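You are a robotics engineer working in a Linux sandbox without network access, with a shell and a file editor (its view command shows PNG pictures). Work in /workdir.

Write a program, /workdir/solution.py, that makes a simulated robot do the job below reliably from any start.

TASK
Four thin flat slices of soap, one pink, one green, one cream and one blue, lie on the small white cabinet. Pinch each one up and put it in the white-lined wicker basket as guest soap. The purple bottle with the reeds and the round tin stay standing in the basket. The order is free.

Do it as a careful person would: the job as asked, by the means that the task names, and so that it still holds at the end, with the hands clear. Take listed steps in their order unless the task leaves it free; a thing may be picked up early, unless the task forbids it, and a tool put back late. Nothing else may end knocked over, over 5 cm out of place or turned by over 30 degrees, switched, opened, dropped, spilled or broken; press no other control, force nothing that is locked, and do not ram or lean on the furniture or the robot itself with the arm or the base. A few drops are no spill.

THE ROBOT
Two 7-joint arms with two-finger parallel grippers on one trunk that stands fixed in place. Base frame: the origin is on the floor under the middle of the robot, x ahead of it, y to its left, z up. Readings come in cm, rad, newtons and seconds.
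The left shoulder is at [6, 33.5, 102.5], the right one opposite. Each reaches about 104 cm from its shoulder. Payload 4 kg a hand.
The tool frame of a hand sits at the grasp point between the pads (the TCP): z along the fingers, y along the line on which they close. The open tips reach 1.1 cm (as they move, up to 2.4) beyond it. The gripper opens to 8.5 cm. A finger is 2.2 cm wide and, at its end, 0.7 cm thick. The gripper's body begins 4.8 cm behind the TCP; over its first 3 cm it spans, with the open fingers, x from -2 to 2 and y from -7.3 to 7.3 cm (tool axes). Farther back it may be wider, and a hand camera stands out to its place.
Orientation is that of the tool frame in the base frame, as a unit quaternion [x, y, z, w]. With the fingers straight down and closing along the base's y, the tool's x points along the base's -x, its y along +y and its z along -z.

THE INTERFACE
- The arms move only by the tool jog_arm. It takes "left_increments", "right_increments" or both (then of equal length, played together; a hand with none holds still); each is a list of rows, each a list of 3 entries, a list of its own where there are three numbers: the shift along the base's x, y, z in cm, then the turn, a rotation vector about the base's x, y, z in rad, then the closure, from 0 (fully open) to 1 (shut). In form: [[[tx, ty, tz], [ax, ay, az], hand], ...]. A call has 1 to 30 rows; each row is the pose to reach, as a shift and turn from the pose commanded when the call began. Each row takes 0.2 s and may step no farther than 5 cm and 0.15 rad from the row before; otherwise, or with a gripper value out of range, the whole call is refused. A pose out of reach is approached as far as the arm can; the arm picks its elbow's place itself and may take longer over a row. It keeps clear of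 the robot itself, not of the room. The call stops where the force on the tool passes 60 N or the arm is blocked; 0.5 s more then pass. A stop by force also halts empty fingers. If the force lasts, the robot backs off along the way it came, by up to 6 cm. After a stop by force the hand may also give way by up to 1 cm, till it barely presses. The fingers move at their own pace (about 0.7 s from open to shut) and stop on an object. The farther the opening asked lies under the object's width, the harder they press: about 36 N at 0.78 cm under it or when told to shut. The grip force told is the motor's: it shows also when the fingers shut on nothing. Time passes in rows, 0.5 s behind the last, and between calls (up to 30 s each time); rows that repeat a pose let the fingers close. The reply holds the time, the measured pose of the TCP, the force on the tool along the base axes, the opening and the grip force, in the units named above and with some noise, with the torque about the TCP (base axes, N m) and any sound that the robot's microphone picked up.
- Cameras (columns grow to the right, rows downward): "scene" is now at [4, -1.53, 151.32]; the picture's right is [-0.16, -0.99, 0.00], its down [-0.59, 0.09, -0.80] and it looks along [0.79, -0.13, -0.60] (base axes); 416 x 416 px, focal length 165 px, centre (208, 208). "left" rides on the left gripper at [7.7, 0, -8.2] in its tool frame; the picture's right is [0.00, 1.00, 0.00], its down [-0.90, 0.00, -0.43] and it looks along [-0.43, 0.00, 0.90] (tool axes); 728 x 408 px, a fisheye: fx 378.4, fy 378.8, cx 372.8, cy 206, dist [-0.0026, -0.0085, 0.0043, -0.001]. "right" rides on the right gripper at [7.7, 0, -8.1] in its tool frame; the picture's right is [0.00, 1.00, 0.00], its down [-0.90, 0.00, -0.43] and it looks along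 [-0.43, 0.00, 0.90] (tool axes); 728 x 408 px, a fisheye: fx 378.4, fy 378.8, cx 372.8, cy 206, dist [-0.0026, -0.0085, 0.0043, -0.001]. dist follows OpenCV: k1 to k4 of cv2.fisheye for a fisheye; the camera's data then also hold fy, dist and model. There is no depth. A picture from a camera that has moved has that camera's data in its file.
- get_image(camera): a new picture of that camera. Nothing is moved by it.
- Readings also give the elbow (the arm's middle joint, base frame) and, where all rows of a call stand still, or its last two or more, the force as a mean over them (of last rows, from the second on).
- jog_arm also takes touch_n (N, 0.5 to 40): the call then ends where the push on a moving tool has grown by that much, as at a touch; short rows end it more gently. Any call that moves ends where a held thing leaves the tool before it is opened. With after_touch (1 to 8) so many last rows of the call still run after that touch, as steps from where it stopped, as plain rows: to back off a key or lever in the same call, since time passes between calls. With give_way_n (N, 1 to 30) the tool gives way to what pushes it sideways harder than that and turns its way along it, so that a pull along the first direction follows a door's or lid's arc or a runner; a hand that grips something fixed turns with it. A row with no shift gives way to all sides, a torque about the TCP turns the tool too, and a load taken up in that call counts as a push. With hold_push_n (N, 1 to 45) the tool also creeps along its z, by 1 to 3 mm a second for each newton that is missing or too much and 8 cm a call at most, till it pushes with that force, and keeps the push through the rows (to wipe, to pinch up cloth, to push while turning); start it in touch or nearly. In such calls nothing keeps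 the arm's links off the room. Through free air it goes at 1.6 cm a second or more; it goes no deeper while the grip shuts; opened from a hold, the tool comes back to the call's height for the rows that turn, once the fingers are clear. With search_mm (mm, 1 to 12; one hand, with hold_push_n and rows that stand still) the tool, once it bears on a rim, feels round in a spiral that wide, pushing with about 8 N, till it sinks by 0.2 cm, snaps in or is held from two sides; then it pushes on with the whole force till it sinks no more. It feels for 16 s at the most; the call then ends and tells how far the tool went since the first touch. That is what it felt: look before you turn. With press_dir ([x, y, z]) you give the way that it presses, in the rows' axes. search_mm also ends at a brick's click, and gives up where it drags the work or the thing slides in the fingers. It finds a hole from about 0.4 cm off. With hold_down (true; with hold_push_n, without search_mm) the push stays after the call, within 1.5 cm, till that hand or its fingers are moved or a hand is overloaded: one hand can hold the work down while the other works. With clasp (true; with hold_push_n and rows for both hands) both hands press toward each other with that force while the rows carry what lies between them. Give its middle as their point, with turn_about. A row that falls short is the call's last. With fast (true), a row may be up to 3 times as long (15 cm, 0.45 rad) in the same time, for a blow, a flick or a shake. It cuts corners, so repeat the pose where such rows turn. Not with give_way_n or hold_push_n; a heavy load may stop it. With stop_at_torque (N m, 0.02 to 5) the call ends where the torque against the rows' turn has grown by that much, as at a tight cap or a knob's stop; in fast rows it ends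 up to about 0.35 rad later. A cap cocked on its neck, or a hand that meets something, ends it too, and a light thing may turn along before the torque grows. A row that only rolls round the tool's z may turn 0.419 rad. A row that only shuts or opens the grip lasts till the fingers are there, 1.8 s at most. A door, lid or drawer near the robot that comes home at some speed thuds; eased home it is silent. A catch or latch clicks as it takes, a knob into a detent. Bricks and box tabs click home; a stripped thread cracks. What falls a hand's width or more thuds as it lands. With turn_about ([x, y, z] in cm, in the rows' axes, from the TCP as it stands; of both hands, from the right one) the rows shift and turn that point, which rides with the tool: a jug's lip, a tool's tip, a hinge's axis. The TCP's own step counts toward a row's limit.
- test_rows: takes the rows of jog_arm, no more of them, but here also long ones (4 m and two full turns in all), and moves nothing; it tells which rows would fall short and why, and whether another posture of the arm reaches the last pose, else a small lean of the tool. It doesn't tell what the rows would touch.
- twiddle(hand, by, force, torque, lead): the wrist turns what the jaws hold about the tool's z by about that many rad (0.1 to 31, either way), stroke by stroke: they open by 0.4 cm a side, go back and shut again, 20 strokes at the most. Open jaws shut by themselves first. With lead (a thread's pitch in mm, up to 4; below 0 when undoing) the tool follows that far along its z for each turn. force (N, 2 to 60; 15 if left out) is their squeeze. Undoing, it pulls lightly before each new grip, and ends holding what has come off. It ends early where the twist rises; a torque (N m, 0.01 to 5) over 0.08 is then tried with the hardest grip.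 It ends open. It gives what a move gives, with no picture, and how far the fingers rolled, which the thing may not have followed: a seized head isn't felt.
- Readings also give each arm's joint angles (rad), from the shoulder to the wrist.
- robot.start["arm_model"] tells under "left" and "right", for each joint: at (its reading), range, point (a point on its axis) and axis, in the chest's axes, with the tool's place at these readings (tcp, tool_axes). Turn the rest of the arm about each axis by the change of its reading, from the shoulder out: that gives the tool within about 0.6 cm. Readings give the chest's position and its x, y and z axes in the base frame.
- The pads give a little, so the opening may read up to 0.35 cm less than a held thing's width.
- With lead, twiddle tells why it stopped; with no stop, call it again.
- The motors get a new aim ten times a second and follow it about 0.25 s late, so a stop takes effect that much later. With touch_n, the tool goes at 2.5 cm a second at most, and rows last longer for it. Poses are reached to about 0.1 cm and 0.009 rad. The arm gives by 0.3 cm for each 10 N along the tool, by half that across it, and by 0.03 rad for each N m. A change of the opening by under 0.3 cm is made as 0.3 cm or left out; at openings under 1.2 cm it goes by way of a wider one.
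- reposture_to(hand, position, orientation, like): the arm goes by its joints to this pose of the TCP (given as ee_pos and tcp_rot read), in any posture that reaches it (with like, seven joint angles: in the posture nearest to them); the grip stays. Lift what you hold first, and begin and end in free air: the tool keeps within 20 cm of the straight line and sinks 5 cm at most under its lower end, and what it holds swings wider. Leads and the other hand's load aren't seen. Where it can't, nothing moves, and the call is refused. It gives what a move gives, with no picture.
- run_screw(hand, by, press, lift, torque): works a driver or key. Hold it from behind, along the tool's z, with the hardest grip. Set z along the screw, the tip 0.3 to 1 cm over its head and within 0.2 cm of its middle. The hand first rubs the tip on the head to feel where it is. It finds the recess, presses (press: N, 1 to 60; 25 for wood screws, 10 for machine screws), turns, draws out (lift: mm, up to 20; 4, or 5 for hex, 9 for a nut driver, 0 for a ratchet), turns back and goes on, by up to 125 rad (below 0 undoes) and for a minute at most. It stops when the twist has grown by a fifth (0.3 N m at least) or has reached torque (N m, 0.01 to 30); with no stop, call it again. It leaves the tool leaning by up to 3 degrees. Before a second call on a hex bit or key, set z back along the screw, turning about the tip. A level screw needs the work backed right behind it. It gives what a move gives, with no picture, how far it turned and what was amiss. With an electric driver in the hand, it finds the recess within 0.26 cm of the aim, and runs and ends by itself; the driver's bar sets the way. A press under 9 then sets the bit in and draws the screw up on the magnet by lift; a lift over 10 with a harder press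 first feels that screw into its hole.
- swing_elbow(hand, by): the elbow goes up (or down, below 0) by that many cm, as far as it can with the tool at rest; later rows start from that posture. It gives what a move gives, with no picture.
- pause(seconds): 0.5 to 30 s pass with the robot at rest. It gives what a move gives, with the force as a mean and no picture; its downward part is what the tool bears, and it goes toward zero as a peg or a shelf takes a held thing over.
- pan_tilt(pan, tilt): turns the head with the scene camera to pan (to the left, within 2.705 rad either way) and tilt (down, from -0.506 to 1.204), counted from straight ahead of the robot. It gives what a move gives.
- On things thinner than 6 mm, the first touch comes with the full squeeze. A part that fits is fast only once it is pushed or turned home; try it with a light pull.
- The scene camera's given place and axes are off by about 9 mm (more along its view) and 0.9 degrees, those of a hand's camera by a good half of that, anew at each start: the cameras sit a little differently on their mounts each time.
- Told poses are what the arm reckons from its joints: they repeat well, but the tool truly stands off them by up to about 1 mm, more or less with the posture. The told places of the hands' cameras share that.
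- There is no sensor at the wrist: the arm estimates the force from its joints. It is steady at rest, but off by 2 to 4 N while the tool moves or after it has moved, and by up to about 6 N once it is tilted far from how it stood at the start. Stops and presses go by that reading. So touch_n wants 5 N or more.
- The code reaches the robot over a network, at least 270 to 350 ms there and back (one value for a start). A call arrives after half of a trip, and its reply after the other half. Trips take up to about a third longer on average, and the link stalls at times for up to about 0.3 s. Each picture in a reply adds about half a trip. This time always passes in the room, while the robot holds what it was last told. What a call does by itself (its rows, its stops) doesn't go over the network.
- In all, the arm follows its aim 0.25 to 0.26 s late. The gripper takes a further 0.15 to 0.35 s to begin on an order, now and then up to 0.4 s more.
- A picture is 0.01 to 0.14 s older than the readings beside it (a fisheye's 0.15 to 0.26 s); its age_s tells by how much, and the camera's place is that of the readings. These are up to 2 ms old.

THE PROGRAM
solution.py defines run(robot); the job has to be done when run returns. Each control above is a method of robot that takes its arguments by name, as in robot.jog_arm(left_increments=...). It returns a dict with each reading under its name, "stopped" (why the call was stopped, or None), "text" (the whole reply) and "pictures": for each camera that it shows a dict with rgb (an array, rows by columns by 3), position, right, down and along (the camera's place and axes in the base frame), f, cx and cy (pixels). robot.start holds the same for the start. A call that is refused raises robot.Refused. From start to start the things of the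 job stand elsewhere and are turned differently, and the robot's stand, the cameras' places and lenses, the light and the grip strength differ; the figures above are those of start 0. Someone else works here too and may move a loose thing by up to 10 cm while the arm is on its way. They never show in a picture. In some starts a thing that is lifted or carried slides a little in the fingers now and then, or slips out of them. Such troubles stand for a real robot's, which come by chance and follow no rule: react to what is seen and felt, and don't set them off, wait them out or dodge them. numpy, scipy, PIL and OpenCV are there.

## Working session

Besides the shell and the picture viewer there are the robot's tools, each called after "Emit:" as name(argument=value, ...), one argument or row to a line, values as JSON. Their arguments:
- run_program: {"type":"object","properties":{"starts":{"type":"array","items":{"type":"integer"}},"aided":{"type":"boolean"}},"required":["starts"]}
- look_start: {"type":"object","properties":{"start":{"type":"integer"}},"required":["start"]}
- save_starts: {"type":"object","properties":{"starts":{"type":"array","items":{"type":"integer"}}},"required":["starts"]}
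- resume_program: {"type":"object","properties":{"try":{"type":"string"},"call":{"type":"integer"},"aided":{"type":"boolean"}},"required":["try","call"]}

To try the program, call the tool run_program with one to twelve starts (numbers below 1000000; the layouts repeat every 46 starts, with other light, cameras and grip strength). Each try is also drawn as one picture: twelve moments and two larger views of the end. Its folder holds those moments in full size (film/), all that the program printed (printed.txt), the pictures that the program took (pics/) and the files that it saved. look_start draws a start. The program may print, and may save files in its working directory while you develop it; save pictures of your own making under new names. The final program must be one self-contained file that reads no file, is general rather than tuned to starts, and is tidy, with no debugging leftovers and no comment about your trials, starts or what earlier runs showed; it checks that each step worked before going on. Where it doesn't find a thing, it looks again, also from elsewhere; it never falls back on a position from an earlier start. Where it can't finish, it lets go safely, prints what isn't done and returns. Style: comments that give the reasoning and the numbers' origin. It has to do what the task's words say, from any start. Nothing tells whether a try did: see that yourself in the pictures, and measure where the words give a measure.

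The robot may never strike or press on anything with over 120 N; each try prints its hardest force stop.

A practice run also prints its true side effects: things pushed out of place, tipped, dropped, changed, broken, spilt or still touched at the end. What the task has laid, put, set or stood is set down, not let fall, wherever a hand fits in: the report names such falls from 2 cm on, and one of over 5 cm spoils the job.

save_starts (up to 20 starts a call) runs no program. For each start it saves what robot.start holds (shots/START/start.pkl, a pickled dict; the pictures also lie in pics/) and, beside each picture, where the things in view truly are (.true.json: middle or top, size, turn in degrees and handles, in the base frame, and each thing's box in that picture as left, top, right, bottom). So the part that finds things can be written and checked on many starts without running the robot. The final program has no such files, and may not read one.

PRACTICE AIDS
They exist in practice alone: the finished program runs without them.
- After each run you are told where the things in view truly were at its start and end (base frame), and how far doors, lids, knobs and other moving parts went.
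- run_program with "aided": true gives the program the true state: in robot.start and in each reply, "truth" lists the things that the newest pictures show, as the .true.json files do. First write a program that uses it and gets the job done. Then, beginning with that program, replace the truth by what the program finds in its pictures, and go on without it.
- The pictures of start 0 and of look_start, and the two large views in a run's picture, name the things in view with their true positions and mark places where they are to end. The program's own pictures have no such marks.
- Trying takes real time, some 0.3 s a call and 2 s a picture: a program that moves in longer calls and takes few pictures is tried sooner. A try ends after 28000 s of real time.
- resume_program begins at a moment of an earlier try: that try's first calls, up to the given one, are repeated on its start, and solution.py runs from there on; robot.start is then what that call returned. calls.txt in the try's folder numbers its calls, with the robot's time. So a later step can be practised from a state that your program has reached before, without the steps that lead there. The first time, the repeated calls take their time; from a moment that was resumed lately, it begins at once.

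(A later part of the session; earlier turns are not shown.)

```bash
cd /workdir && ls -la dev dev/src && cat dev/build.sh
```

```text
dev:
total 132
drwxr-xr-x 3 agent agent  4096 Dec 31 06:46 .
drwxr-xr-x 7 agent agent  4096 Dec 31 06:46 ..
-rw-r--r-- 1 agent agent  2694 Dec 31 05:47 ba.py
-rw-r--r-- 1 agent agent  1745 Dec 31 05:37 base.py
-rwxr-xr-x 1 agent agent   164 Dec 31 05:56 build.sh
-rw-r--r-- 1 agent agent  1491 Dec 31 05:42 cam.py
-rw-r--r-- 1 agent agent  1969 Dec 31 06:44 data.py
-rw-r--r-- 1 agent agent   638 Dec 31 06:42 exp.py
-rw-r--r-- 1 agent agent  3144 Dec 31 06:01 fingerfit.py
-rw-r--r-- 1 agent agent   666 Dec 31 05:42 kin.py
-rw-r--r-- 1 agent agent 51750 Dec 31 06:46 lib.py
-rw-r--r-- 1 agent agent   464 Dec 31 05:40 mont.py
-rw-r--r-- 1 agent agent  3838 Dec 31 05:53 plan0.py
-rw-r--r-- 1 agent agent  1595 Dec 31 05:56 simplan.py
drwxr-xr-x 2 agent agent  4096 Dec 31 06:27 src
-rw-r--r-- 1 agent agent  2560 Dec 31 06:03 survey_job.py
-rw-r--r-- 1 agent agent  1016 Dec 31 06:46 t.py
-rw-r--r-- 1 agent agent   569 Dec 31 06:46 t2.py
-rw-r--r-- 1 agent agent  7337 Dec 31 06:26 truth_job.py
-rw-r--r-- 1 agent agent   176 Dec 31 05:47 x0left.npy

dev/src:
total 72
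drwxr-xr-x 2 agent agent  4096 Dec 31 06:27 .
drwxr-xr-x 3 agent agent  4096 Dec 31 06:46 ..
-rw-r--r-- 1 agent agent  4782 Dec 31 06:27 10_head.py
-rw-r--r-- 1 agent agent 13782 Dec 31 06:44 20_model.py
-rw-r--r-- 1 agent agent 13078 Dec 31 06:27 30_plan.py
-rw-r--r-- 1 agent agent  6289 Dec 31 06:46 40_view.py
-rw-r--r-- 1 agent agent 13819 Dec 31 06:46 50_find.py
#!/bin/bash
cd /workdir/dev; cat src/*.py > lib.py; cat lib.py "$@" > /workdir/solution.py; python3 -m py_compile /workdir/solution.py; rm -rf /workdir/__pycache__
```

```bash
cd /workdir/dev && cat src/10_head.py src/20_model.py
```

```text
"""Pinch four slices of soap off the cabinet and lay them in the wicker basket.

The hand cameras find the cabinet's top, the basket, the tin, the bottle and the
slices. Every pose is then planned against a model of these things and of the
hand: the basket is barely wider than the hand and slides under about 2 N, which
is less than the arm can feel, so only geometry can keep the hand off it.

Lengths are in cm, angles in rad, and places in the base frame. A "spot" is
(x, y, yaw) of a thing that stands or lies level.
"""
from functools import lru_cache

import cv2
import numpy as np
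from scipy.optimize import minimize
from scipy.spatial.transform import Rotation

# Sizes of the furniture and of the things. Where they stand is found anew each time.
TOP_Z = 78.2                      # height of the cabinet's top
TOP_HALF = (10.15, 19.3)          # its half depth (towards the wall) and half width
BASKET_HALF = (8.5, 10.0)         # outside; the short way points towards the wall
BASKET_INSIDE = (8.0, 9.5)
FLOOR_Z = TOP_Z + 0.5             # the basket's floor
RIM_Z = TOP_Z + 8.8
TIN_RADIUS, TIN_HALF = 4.4, 1.4   # the tin stands on its edge
TIN_Z = FLOOR_Z + 4.2             # height of its axis
BOTTLE_RADIUS = 2.2
REEDS_Z = TOP_Z + 24.5            # where the reeds end
FLOWER_RADIUS = 3.8               # the flower among them, about the bottle's axis
FLOWER_Z, FLOWER_HALF = TOP_Z + 16.9, 3.4
SLICE = np.array([4.0, 2.6, 1.0])
COLOURS = ("pink", "green", "cream", "blue")

OPEN = 8.5                        # widest opening of a gripper
DOWN = np.diag([-1.0, 1.0, -1.0])  # tool axes with the fingers straight down
UP = np.array([0.0, 0.0, 1.0])
CAMERA_AT = np.array([7.7, 0.0, -8.1])   # a hand camera in the tool frame ...
CAMERA_AXES = np.array([[0.0, 1.0, 0.0], [-0.9026, 0.0, -0.4305],
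                        [-0.4305, 0.0, 0.9026]]).T  # ... and its right, down and along


class Trouble(Exception):
    """A step could not be planned or did not work."""


# --------------------------------------------------------------------------- geometry

def wrap(angle, period=2 * np.pi):
    return (angle + period / 2) % period - period / 2


def over(value, limit=0.0):
    """By how much a value exceeds a limit; zero where it does not."""
    return np.maximum(value - limit, 0.0)


def length(vectors):
    return np.sqrt((vectors * vectors).sum(-1))


def unit(vectors):
    return vectors / (length(vectors)[..., None] + 1e-12)


def local(points, spot):
    """The x and y of points in the frame of a spot."""
    x, y = points[..., 0] - spot[0], points[..., 1] - spot[1]
    c, s = np.cos(spot[2]), np.sin(spot[2])
    return c * x + s * y, c * y - s * x


def put(shape, spots):
    """Points (m, 3) given in a thing's frame, for the thing at spots (..., 3): (..., m, 3)."""
    shape, spots = np.asarray(shape, float), np.asarray(spots, float)[..., None, :]
    c, s = np.cos(spots[..., 2]), np.sin(spots[..., 2])
    x = spots[..., 0] + c * shape[..., 0] - s * shape[..., 1]
    y = spots[..., 1] + s * shape[..., 0] + c * shape[..., 1]
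    return np.stack([x, y, np.broadcast_to(shape[..., 2], x.shape)], -1)


def both(a, b):
    """Signed distance to a solid bounded at right angles by two surfaces at distances a, b."""
    return np.sqrt(over(a) ** 2 + over(b) ** 2) + np.minimum(np.maximum(a, b), 0.0)


def off_rectangle(points, spot, half):
    """Signed level distance from a rectangle."""
    x, y = local(points, spot)
    return both(abs(x) - half[0], abs(y) - half[1])


def grid(*axes):
    return np.stack(np.meshgrid(*axes, indexing="ij"), -1).reshape(-1, len(axes)).astype(float)


def polyline(corners, spacing):
    corners = np.array(corners, float)
    return np.vstack([np.linspace(a, b, int(np.ceil(length(b - a) / spacing)), endpoint=False)
                      for a, b in zip(corners, corners[1:])] + [corners[-1:]])


def evolve(cost, low, high, seeds=None, draws=400, rounds=16):
    """Differential evolution in a box. cost takes (n, k) values; gives (best, its cost)."""
    random = np.random.default_rng(0)
    low, high = np.array(low, float), np.array(high, float)
    values = random.uniform(low, high, (draws, len(low)))
    if seeds is not None:
        values = np.vstack([values, np.clip(seeds, low, high)])
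    costs = np.concatenate([cost(values[i:i + 500]) for i in range(0, len(values), 500)])
    for _ in range(rounds):
        keep = np.argsort(costs)[:24]
        values, costs = values[keep], costs[keep]
        a, b, c = (values[random.integers(0, n, 120)] for n in (8, 24, 24))
        new = np.clip(a + random.uniform(0.3, 1.1, (120, 1)) * (b - c), low, high)
        values, costs = np.vstack([values, new]), np.concatenate([costs, cost(new)])
    return values[costs.argmin()], float(costs.min())


# --------------------------------------------------------------------------- hand and room
# A "pose" of a hand is six numbers: the TCP, the lean of the fingers from straight down
# (a level rotation vector) and the spin about them. The spin is not wrapped, so a straight
# line between two poses never turns the last joint across its stop.

def axes_of(poses):
    flat = poses.reshape(-1, 6)
    turn = (Rotation.from_rotvec(flat[:, 3:] * (1, 1, 0))
            * Rotation.from_rotvec(flat[:, 3:] * (0, 0, 1)))
    return (turn.as_matrix() @ DOWN).reshape(poses.shape[:-1] + (3, 3))


def tilted(yaw, roll, pitch):
    """Tool axes. Pitch turns about the closing line; roll lifts one finger over the other."""
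    return Rotation.from_euler("ZXY", np.stack([yaw, roll, pitch], -1)).as_matrix() @ DOWN


def carried(shape, poses):
    """Points (m, 3) of the tool frame, for the tool at poses (..., 6): (..., m, 3)."""
    return shape @ np.swapaxes(axes_of(poses), -1, -2) + poses[..., None, :3]


def shifted(poses, shift):
    return np.concatenate([poses[..., :3] + shift, poses[..., 3:]], -1)


def link(gap):
    """Sideways and forward extent of a finger's 5.71 cm parallel link (a Robotiq 2F-85)."""
    side = 3.76 - (OPEN - gap) / 2
    return side, np.sqrt(5.71 ** 2 - side ** 2)


def tip_reach(gap):
    """How far the tips lie beyond the TCP: 1.1 cm when open, 2.5 cm when nearly shut."""
    return link(gap)[1] - 3.2


@lru_cache(maxsize=None)
def hand_points(gap):
    """Points on the hand's surface in the tool frame, close together on the fingers."""
    side, forward = link(gap)
    tip, pad = tip_reach(gap), gap / 2
    swing = np.arctan2(*link(OPEN)) - np.arctan2(side, forward) - 0.13
    pivot = np.array([3.06, -8.3])
    knuckle = pivot + 3.18 * np.array([np.cos(swing), np.sin(swing)])
    joint = pivot + (side, forward)
    outlines = [  # half thickness in x and outline in (y, z)
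        (1.1, [(pad, tip - 3.75), (pad, tip), (pad + 0.7, tip), (pad + 0.7, tip - 3.75)]),
        (0.8, [(pad + 0.8, tip), (pad + 1.3, tip - 0.6), (pad + 1.4, tip - 3.0),
               joint + (0.3, 0.6)]),                                  # back of the finger
        (1.35, [joint + (0.3, 0.6), joint + (0.65, 0), knuckle + (0.65, 0),
                knuckle - (0, 0.65)]),                                # outer link
        (1.95, [(side + 0.7, forward - 7.7), (side + 1.3, forward - 7.1),
                (side + 1.9, forward - 7.7), (1.9, -7.7)]),           # inner link
        (2.0, [(0, -4.8), (2.3, -5.2), (4.2, -8.2), (3.6, -9.8)])]    # palm
    parts = []
    for half, corners in outlines:
        y, z = polyline(corners, 0.8).T
        parts += [np.c_[np.full(len(y), x), sign * y, z] for x in (-half, half) for sign in (-1, 1)]
    turn = np.linspace(0, 2 * np.pi, 16, endpoint=False)
    for z in (-9.8, -12, -15, -18, -21, -24, -28, -32):               # flange and wrist
        radius = np.interp(-z, (20, 28), (3.7, 4.8))
        parts.append(np.c_[radius * np.cos(turn), radius * np.sin(turn), np.full(16, z)])
    parts.append(grid((-5.4, -4.2, -3), (-2, -0.7, 0.7, 2), (-12, -8)))        # box on the back
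    parts.append(grid((4, 6.8), np.linspace(-4.6, 4.6, 5), (-15.7, -13.5)))    # bar on the wrist
    parts.append(grid((-1.6, 0, 1.6), (-1.3, 0, 1.3), (-2.7, 0)) @ CAMERA_AXES.T + CAMERA_AT)
    return np.vstack(parts)


SLICE_POINTS = grid(np.linspace(-0.5, 0.5, 5), (-0.5, 0, 0.5), (-0.5, 0.5)) * SLICE


class Room:
    """What is known of the things: spots of the top, basket, tin and bottle, and the slices."""

    def __init__(self):
        self.top = self.basket = self.tin = self.bottle = None
        self.slices = {}   # colour: x, y, yaw and the height of what it lies on

    def in_basket(self, colour):
        return (colour in self.slices
                and off_rectangle(self.slices[colour], self.basket, BASKET_INSIDE) < 0)

    def ground(self, points, margin, but=()):
        """Height of the top, of the basket's floor or of the slices in it, under points."""
        height = np.where(off_rectangle(points, self.basket, BASKET_HALF) < 0, FLOOR_Z, TOP_Z)
        for colour, spot in self.slices.items():
            if colour not in but and self.in_basket(colour):
                on = off_rectangle(points, spot, SLICE / 2) < margin
                height = np.where(on, np.maximum(height, spot[3] + SLICE[2]), height)
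        return height

    def settle(self, spots, but=()):
        """Spots (n, 3) of a slice, with the height of what it would lie on added."""
        return np.c_[spots, self.ground(put(0.6 * SLICE_POINTS[::2], spots), 0.0, but).max(1)]

    def off_tin(self, points):
        x, y = local(points, self.tin)
        return both(np.hypot(x, over(points[..., 2], TIN_Z)) - TIN_RADIUS, abs(y) - TIN_HALF)

    def off_bottle(self, points):
        radius, z = length(points[..., :2] - self.bottle[:2]), points[..., 2]
        return np.minimum(both(radius - BOTTLE_RADIUS, z - REEDS_Z),
                          both(radius - FLOWER_RADIUS, abs(z - FLOWER_Z) - FLOWER_HALF))

    def off_slices(self, points, but=None):
        distance = np.full(points.shape[:-1], 50.0)
        for colour, spot in self.slices.items():
            if colour != but:
                distance = np.minimum(distance, both(off_rectangle(points, spot, SLICE / 2),
                                                     points[..., 2] - spot[3] - SLICE[2]))
        return distance

    def off_top(self, points):
        if self.top is None:
            return points[..., 2] - TOP_Z
        return both(off_rectangle(points, self.top, TOP_HALF), points[..., 2] - TOP_Z)

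    def clearance(self, points, inside=False):
        """Distance from all that stands up. With inside, the basket's hollow is the only
        free space under its rim; otherwise the basket counts as a solid block."""
        z = points[..., 2]
        if self.basket is None:
            return z - REEDS_Z
        if self.top is None:
            # Only the basket is known: the reeds may be anywhere in it, the wall right behind.
            block = both(off_rectangle(points, self.basket, BASKET_HALF), z - REEDS_Z)
            wall = BASKET_HALF[0] - local(points, self.basket)[0]
            return np.minimum(np.minimum(block, wall), z - RIM_Z)
        if inside:
            # A graze of the lining does no harm, while the tin may tip: pass nearer the lining.
            lining = both(-off_rectangle(points, self.basket, BASKET_INSIDE), z - RIM_Z)
            basket = np.minimum(lining + 0.45, self.off_tin(points))
        else:
            basket = both(off_rectangle(points, self.basket, BASKET_HALF), z - RIM_Z - 0.2)
        # The wall is right behind the cabinet. The washbasin begins 8 cm to its right, with
        # toothbrushes on its back ledge, and clothes, 32 cm deep, hang from 26 cm to its left.
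        x, y = local(points, self.top)
        wall = TOP_HALF[0] + 0.3 - x
        clothes = both(TOP_HALF[1] + 26 - y, wall - 32)
        basin = both(y + TOP_HALF[1] + 8, z - TOP_Z - 5)
        brushes = both(both(y + TOP_HALF[1] + 10, -x), z - TOP_Z - 25)
        return np.minimum.reduce([basket, self.off_bottle(points), wall, clothes, basin, brushes])


class Arm:
    """One arm: what it can reach, and its moves."""

    def __init__(self, robot, name):
        self.robot, self.name = robot, name
        self.side = 1 if name == "left" else -1
        model = robot.start["arm_model"][name]
        joints = np.array(model["point"] + [model["tcp"]])
        self.shoulder = joints[1] + robot.start["chest position"]
        self.upper, self.fore, self.hand = length(np.diff(joints[[1, 3, 5, 7]], axis=0))
        self.reply = robot.start
        self.opening = self.gap   # the opening last asked for
        self.held = None          # points of the held slice in the tool frame
        self.keep_off = np.full((1, 3), 500.0)   # points along the other arm, where that rests
        # The told TCP and the told camera differ by a small fixed shift. Things are measured
        # by the camera, so the TCP's readings are brought into line with it.
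        self.bias = np.zeros(3)
        camera = robot.start["pictures"][name]["position"]
        self.bias = np.clip(camera - carried(CAMERA_AT[None], self.pose)[0], -0.3, 0.3)

    def reading(self, key):
        return self.reply[f"{self.name}_{key}"]

    @property
    def gap(self):
        return float(self.reading("finger_gap"))

    @property
    def pose(self):
        axes = Rotation.from_quat(self.reading("tcp_rot")).as_matrix()
        place = np.array(self.reading("ee_pos")) + self.bias
        return self.poses_for(place[None], axes[None], self.reading("joint angles")[6])[0]

    def poses_for(self, places, axes, last_joint=0.0):
        """Poses from TCPs and tool axes, with the spin that has the last joint nearest a value."""
        fingers = axes[:, :, 2]
        lean = unit(np.cross(-UP, fingers)) * np.arccos(np.clip(-fingers[:, 2:], -1, 1))
        rest = Rotation.from_rotvec(-lean).as_matrix() @ axes @ DOWN
        poses = np.c_[places, lean[:, :2], np.arctan2(rest[:, 1, 0], rest[:, 0, 0])]
        turns = np.round((self.posture(poses)[3] - last_joint) / (2 * np.pi))
        poses[:, 5] += self.side * 2 * np.pi * turns
        return poses

    def posture(self, poses):
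        """Wrist, elbow, the wrist's bend and the last joint's angle, with the elbow on top."""
        axes = axes_of(poses)
        fingers, closing = axes[..., 2], axes[..., 1]
        wrist = poses[..., :3] - self.hand * fingers
        way = unit(wrist - self.shoulder)
        span = np.clip(length(wrist - self.shoulder), 25, self.upper + self.fore)[..., None]
        out = (span ** 2 + self.upper ** 2 - self.fore ** 2) / (2 * span)
        elbow = (self.shoulder + out * way
                 + np.sqrt(over(self.upper ** 2 - out ** 2)) * unit(UP - way * way[..., 2:]))
        forearm = unit(wrist - elbow)
        bend = np.arccos(np.clip((forearm * fingers).sum(-1), -1, 1))
        hinge = unit(np.cross(forearm, fingers))
        twist = np.arctan2((np.cross(closing, hinge) * fingers).sum(-1), (closing * hinge).sum(-1))
        rough = poses[..., 5] - np.arctan2(way[..., 1], way[..., 0])
        return wrist, elbow, bend, np.pi - self.side * (rough + wrap(twist - rough))

    def elbow_angle(self, poses):
        span = length(poses[..., :3] - self.hand * axes_of(poses)[..., 2] - self.shoulder)
        cosine = (span ** 2 - self.upper ** 2 - self.fore ** 2) / (2 * self.upper * self.fore)
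        return np.arccos(np.clip(cosine, -1, 1))

    def strain(self, poses, room):
        """Zero where the arm takes the poses with ease; else about the cm that are lacking."""
        wrist, elbow, bend, last = self.posture(poses)
        span = length(wrist - self.shoulder)
        forearm = np.stack([wrist + share * (elbow - wrist) for share in (0, 0.3, 0.6)])
        apart = length(np.stack([*forearm, poses[..., :3]])[..., None, :] - self.keep_off)
        # Keep off a straight elbow, a straight wrist and the stops (2.04 and 3.05 rad).
        return (over(span, self.upper + self.fore - 0.7) + over(30 - span)
                + 10 * (over(bend, 1.9) + over(0.35 - bend) + over(abs(last), 2.8))
                + over(7 - room.clearance(forearm).min(0)) + over(20 - apart.min((0, -1))))

    def shape(self):
        """Points of the hand as it now is, with what it holds."""
        points = hand_points(round(float(np.clip(self.gap, 0, OPEN)), 1))
        return points if self.held is None else np.vstack([points, self.held])

    def jog(self, poses, **options):
        """One call of jog_arm, with a row for each pose."""
        now = self.pose
        turns = Rotation.from_matrix(axes_of(poses) @ axes_of(now).T).as_rotvec()
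        closure = float(np.clip(1 - self.opening / OPEN, 0, 1))
        rows = [[(pose - now)[:3].tolist(), turn.tolist(), closure]
                for pose, turn in zip(poses, turns)]
        self.reply = self.robot.jog_arm(**{f"{self.name}_increments": rows}, **options)
        return self.reply["stopped"]

    def move(self, *corners, step=2.5):
        """Go through poses in straight lines, about step cm a row, easing in and out."""
        path = polyline([self.pose, *corners], 0.1)
        moves = np.diff(path, axis=0)
        turn = length(moves[:, 3:5]) + abs(moves[:, 5])
        # A nearly straight elbow has to swing fast for a small move; it gets the time for that.
        swing = abs(np.diff(self.elbow_angle(path)))
        needs = np.max([length(moves[:, :3]) / step, turn / 0.12, swing / (0.04 * step)], 0)
        marks = np.r_[0, np.cumsum(needs)]
        count = int(np.ceil(marks[-1])) + 2
        pace = np.minimum(np.minimum(np.arange(count), np.arange(count)[::-1]) + 1, 3)
        at = np.cumsum(pace) / pace.sum() * marks[-1]
        rows = np.stack([np.interp(at, marks, column) for column in path.T], -1)
        for part in np.array_split(rows, int(np.ceil(count / 24))):   # under half a turn a call
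            stopped = self.jog(part)
            miss = self.pose - part[-1]
            if length(miss[:3]) > 0.6 or length(miss[3:]) > 0.05:
                raise Trouble(f"the {self.name} hand fell short ({stopped or 'out of reach'})")

    def feel_down(self, depth):
        """Sink slowly till the hand or its load touches; tells whether it did."""
        # 0.1 cm a row and the 0.25 s lag add about 4 N to the 6 N that count as a touch.
        now, count = self.pose, min(30, int(np.ceil(depth / 0.1)))
        rows = np.linspace(now, shifted(now, -depth * UP), count + 1)[1:]
        return bool(self.jog(rows, touch_n=6))

    def grip(self, opening):
        self.opening = opening
        self.jog(np.repeat(self.pose[None], 3, 0))
```

```bash
cd /workdir/dev && cat src/30_plan.py
```

```text
# --------------------------------------------------------------------------- planning

def crowding(clearance, wanted):
    """Cost of a clearance under the wanted one; steep under 0.3 cm, the error of measuring."""
    return over(wanted - clearance) ** 2 + 10 * over(0.3 - clearance)


def plan_path(arm, room, goal):
    """Poses along a short, free way from the hand's pose to a goal."""
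    start, shape = arm.pose, arm.shape()
    cells = np.round(shape / np.where(shape[:, 2:] > 0, 1.5, 3))
    sparse = shape[np.unique(cells, axis=0, return_index=True)[1]]
    scale = np.array([1, 1, 1, 15, 15, 8])   # about the cm that the hand's far parts move
    ends = np.array([start, goal])

    def free(points):
        return np.minimum(room.clearance(points), room.off_top(points) - SLICE[2])

    def penalty(poses):
        total = (length(over(3.0 - free(carried(sparse, poses))) ** 2)
                 + 3 * arm.strain(poses, room))
        if arm.held is not None:   # carry low and over the top, not over the floor
            load = carried(arm.held.mean(0)[None], poses)[..., 0, :]
            total += (0.05 * over(off_rectangle(load, room.top, TOP_HALF), -4) ** 2
                      + 0.02 * (load[..., 2] - TOP_Z))
        return total

    def band(values):
        """Cost and gradient of the way as an elastic band that the things push away."""
        poses = values.reshape(-1, 6) / scale
        probes = penalty(poses[:, None] + 0.02 * np.eye(7, 6) / scale)
        legs = np.diff(np.vstack([start, poses, goal]), axis=0) * scale
        slope = (probes[:, :6] - probes[:, 6:]) / 0.02 - 0.6 * np.diff(legs, axis=0)
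        return probes[:, 6].sum() + 0.3 * (legs ** 2).sum(), slope.ravel()

    def sound(way, margin):
        """Whether a way keeps the margin, except close to an end that has less itself."""
        poses = polyline(np.vstack([start, way]) * scale, 0.7) / scale
        away = length(poses[:, None, :3] - ends[:, :3])
        wanted = (free(carried(shape, ends)).min(1) - 0.2 + 0.15 * over(away, 3)).min(1)
        return ((free(carried(shape, poses)).min(1) > np.minimum(wanted, margin)).all()
                and arm.strain(poses, room).max() < 0.5 + arm.strain(ends, room).max())

    if (arm.held is None or length(goal[:3] - start[:3]) < 4) and sound(ends[1:], 2.5):
        return ends[1:]
    # First guesses rise and draw back towards the robot, which clears the rim and the reeds.
    back = unit((arm.shoulder - goal[:3]) * (1, 1, 0))
    share = np.linspace(0, 1, 14 + int(length((goal - start) * scale) / 3))[1:-1, None]
    guesses = np.array([start + share * (goal - start) + np.sin(np.pi * share) ** 0.6
                        * np.r_[far * back + high * UP, lean * np.cross(UP, back)[:2], 0]
                        for far, high, lean in grid(range(0, 25, 6), range(0, 21, 5), (0, 0.3))])
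    for guess in guesses[np.argsort(penalty(guesses).sum(1))[[0, 3, 9]]]:
        values = minimize(band, (guess * scale).ravel(), jac=True, method="L-BFGS-B",
                          options={"maxfun": 80}).x
        way = np.vstack([values.reshape(-1, 6) / scale, goal])
        if sound(way, 0.8):
            return way
    raise Trouble(f"no free way for the {arm.name} hand")


def plan_view(arm, room, eye, targets):
    """A pose with the camera near eye and the targets in the picture, clear of the fingers."""
    shape, now = arm.shape()[::3], arm.pose

    def poses_for(values):   # the camera's place, the lean and the spin
        return shifted(values, -axes_of(values) @ CAMERA_AT)

    def cost(values):
        poses = poses_for(values)
        rays = unit(targets - values[:, None, :3]) @ (axes_of(poses) @ CAMERA_AXES)
        # The fingers cover the picture from 0.12 rad under its middle, so aim 0.18 rad over it.
        aim = ((rays - (0, -0.18, 0.98)) ** 2 * (0.2, 1, 1)).sum(2).mean(1)
        return (0.02 * length(values[:, :3] - eye) ** 2 + 100 * aim + 10 * arm.strain(poses, room)
                + 3 * over(3 - room.clearance(carried(shape, poses)).min(1)) ** 2
                + 0.05 * abs(values[:, 5] - now[5]))

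    spin = arm.side * np.pi + np.arctan2(*(targets.mean(0) - arm.shoulder)[1::-1])
    middle, wide = np.r_[eye, 0, 0, spin], np.array([20, 20, 10, 0.8, 0.8, 2.8])
    values, best = evolve(cost, middle - wide, middle + wide, draws=2000, rounds=40)
    return poses_for(values[None])[0], best


class Pinch:
    """The best way for one arm to pinch a slice that lies on the top."""

    def __init__(self, arm, room, colour, spot, quarters=range(4)):
        self.arm, self.room, self.colour, self.spot = arm, room, colour, spot
        self.middle = np.r_[spot[:2], spot[3] + SLICE[2] / 2]
        # Values: the pads' skew to the slice, roll, pitch and shift along the gripped sides.
        # The arm reaches far only with leaning fingers. Pitch does no harm, but a roll of
        # 0.14 rad already lifts one tip by half the slice's thickness.
        wide = np.array([0.3, 0.14, 1.0, 0.6])
        found = {q: evolve(lambda values: self.costs(values, q), -wide, wide, draws=150, rounds=8)
                 for q in quarters}
        self.quarter = min(found, key=lambda q: found[q][1])
        values, self.cost = found[self.quarter]
        self.width, self.opening = self.sizes(self.quarter)
        self.pose, self.hover = (poses[0] for poses in self.poses(values[None], self.quarter))

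    @staticmethod
    def sizes(quarter):
        """Even quarter turns grip across the slice, odd ones end to end; 0.6 cm play a side."""
        width = float(SLICE[1 - quarter % 2])
        return width, width + 1.2

    def poses(self, values, quarter):
        """Poses with the open tips on the top, and poses 5 cm back to look from."""
        skew, roll, pitch, shift = values.T
        opening, yaw = self.sizes(quarter)[1], self.spot[2] + quarter * np.pi / 2
        axes = tilted(yaw + skew, roll, pitch)
        # Of a leaning pad only the lower corner is beside the slice: centre that on it.
        corner = -0.6 * np.clip(axes[:, 2, 0] / 0.6, -1, 1)
        places = (self.middle + shift[:, None] * (np.cos(yaw), np.sin(yaw), 0)
                  - corner[:, None] * axes[:, :, 0] - (tip_reach(opening) - 0.4) * axes[:, :, 2])
        tips = grid((-1.1, 1.1), (-opening / 2 - 0.7, opening / 2 + 0.7), (tip_reach(opening),))
        places[:, 2] = self.spot[3] - (axes[:, 2] @ tips.T).min(1)
        poses = self.arm.poses_for(places, axes)
        return poses, shifted(poses, 1.0 * UP - 4.0 * axes[:, :, 2])

    def costs(self, values, quarter):
        room, (width, opening) = self.room, self.sizes(quarter)
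        skew, roll, pitch, shift = values.T
        poses, hovers = self.poses(values, quarter)
        shape = hand_points(opening)
        points, tips = carried(shape, poses), shape[:, 2] > 0
        above = (points + (hovers - poses)[:, None, :3])[:, ::2]
        eyes = carried(CAMERA_AT[None], hovers)
        sight = self.middle + np.linspace(0.2, 0.9, 6)[:, None] * (eyes - self.middle)
        return (2 * crowding(room.clearance(points).min(1), 1.3)
                + crowding(room.clearance(above).min(1), 1.8)
                + crowding(room.off_top(points[:, shape[:, 2] < -2]).min(1) - SLICE[2], 1.0)
                + crowding(room.off_slices(points[:, tips], self.colour).min(1) + 0.15, 0.8)
                + 10 * (self.arm.strain(shifted(poses, UP), room) + self.arm.strain(hovers, room))
                + 0.4 * np.minimum(over(1.8 - room.clearance(sight).min(1)), 2.5)
                + 15 * skew ** 2 + 8 * ((width + 0.7) * roll) ** 2 + 0.6 * pitch ** 2
                + (0.5 + quarter % 2) * shift ** 2 + 0.35 * (quarter % 2))


class SetDown:
    """The best way for an arm to lay a held slice down, going straight down: in the basket,
    or at a given spot of the top."""

    def __init__(self, arm, room, held, width, spot=None):
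        self.arm, self.room, self.held = arm, room, held
        self.inside, self.spin = spot is None, arm.pose[5]
        self.floor = FLOOR_Z if self.inside else TOP_Z
        self.laid = [room.slices[colour] for colour in room.slices if room.in_basket(colour)]
        self.opening = round(width + 0.6, 1)   # enough to let go; more would widen the hand
        self.shape = np.vstack([hand_points(self.opening), held])
        self.low = self.shape[self.shape[:, 2] > 1.0]
        self.turn = 0.0 if width < SLICE[:2].mean() else np.pi / 2   # slice's yaw less the hand's
        # Values: the slice's place in the basket's frame, and the hand's yaw, roll and pitch.
        # The hand is 13 cm wide and 4 cm thick, so it fits only with its flat side to the tin.
        if self.inside:
            middles = grid((0,), (-4.5, 4.5), room.tin[2] + np.array([-0.5, 0.5]) * np.pi, (0,), (0,))
            wide = (5.0, 2.3, 0.6, 0.75, 0.35)
        else:
            x, y = local(spot, room.basket)
            middles = grid((x,), (y,), spot[2] - self.turn + np.array([0, np.pi]), (0,), (0,))
            wide = (0, 0, 0, 0.3, 1.0)
        effort = dict(draws=400, rounds=14) if self.inside else dict(draws=100, rounds=3)
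        values, self.cost = min((evolve(self.costs, middle - wide, middle + wide, **effort)
                                 for middle in middles), key=lambda found: found[1])
        self.pose, self.hover, self.spot = (result[0] for result in self.poses(values[None]))

    def ground(self, points, margin):
        """Height of the floor, or of the slices already in the basket, under points."""
        height = np.full(points.shape[:-1], self.floor)
        for spot in self.laid:
            on = off_rectangle(points, spot, SLICE / 2) < margin
            height = np.where(on, np.maximum(height, spot[3] + SLICE[2]), height)
        return height

    def poses(self, values):
        """Poses at the first touch, poses above that, and where the slice comes to lie."""
        axes = tilted(*values[:, 2:].T)
        middles = put(values[:, :3] * (1, 1, 0), self.room.basket) + self.floor * UP
        poses = self.arm.poses_for(middles - axes @ self.held.mean(0), axes)
        low = carried(self.low, poses)
        touch = (self.ground(low, 0.0) - low[..., 2]).max(1)
        above = (RIM_Z + 2 if self.inside else TOP_Z + 2.5) - low[..., 2].min(1)
        spots = np.c_[middles[:, :2], values[:, 2] + self.turn]
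        rest = self.ground(put(SLICE_POINTS[::2], spots), 0.2).max(1)
        return (shifted(poses, touch[:, None] * UP), shifted(poses, above[:, None] * UP),
                np.c_[spots, rest])

    def costs(self, values):
        room = self.room
        poses, hovers, spots = self.poses(values)
        points = carried(self.shape, poses)
        fall = carried(self.held.mean(0)[None], poses)[:, 0, 2] - spots[:, 3] - SLICE[2] / 2
        cost = (4 * crowding(room.clearance(points, self.inside).min(1), 1.3)
                + 10 * (self.arm.strain(poses, room) + self.arm.strain(hovers, room))
                + 0.2 * fall ** 2 + 5 * over(fall, 1.5) + 0.2 * values[:, 3] ** 2)
        if self.arm.held is not None:
            cost += 0.1 * abs(poses[:, 5] - self.spin)
        if not self.inside:
            body = room.off_top(points[:, self.shape[:, 2] < -2]).min(1) - SLICE[2]
            return cost + crowding(body, 1.0) + fall ** 2
        rise = (hovers - poses)[:, None, :3]
        reeds = np.minimum(*(room.off_bottle(points[:, ::2] + share * rise) for share in (0.5, 1)))
        lying = put(SLICE_POINTS[::2], spots) + (spots[:, 3, None, None] + SLICE[2]) * UP
        # On the floor is best; failing that, squarely on another slice, so that it lies flat.
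        # The far end is filled first: a leaning hand has its lower finger on the near side.
        pile = spots[:, 3] - FLOOR_Z
        unborne = (self.ground(lying, 0.3) < spots[:, 3:] - 0.1).mean(1)
        return (cost + crowding(reeds.min(1), 1.5)
                + crowding(room.clearance(lying, inside=True).min(1), 1.0)
                + 0.8 * pile + 0.6 * pile ** 2 + 3 * unborne + 0.25 * (5.0 - values[:, 0]))


def plan_relay(giver, taker, room, colour, width):
    """Where one hand can lay its slice on the top for the other to take it from."""
    places = put(grid(np.linspace(-1, 1, 7) * (TOP_HALF[0] - 3),
                      np.linspace(-1, 1, 14) * (TOP_HALF[1] - 3), (TOP_Z,)), room.top)
    places = places[(room.clearance(places) > 3.5) & (room.off_slices(places) > 3.5)]
    options = []
    for place in sorted(places, key=lambda point: length(point - taker.shoulder))[:6]:
        # A slice that points at the taker's shoulder lets its fingers lean without roll.
        towards = np.arctan2(*(place - taker.shoulder)[1::-1])
        for yaw in towards + taker.side * np.array([0.0, 0.45]):
            spot = np.r_[place[:2], yaw, TOP_Z]
            down = SetDown(giver, room, giver.held, width, spot)
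            options.append((down.cost + Pinch(taker, room, colour, spot, (0, 2)).cost, down))
    if not options:
        raise Trouble("no room on the top to hand a slice over")
    return min(options, key=lambda option: option[0])[1]
```

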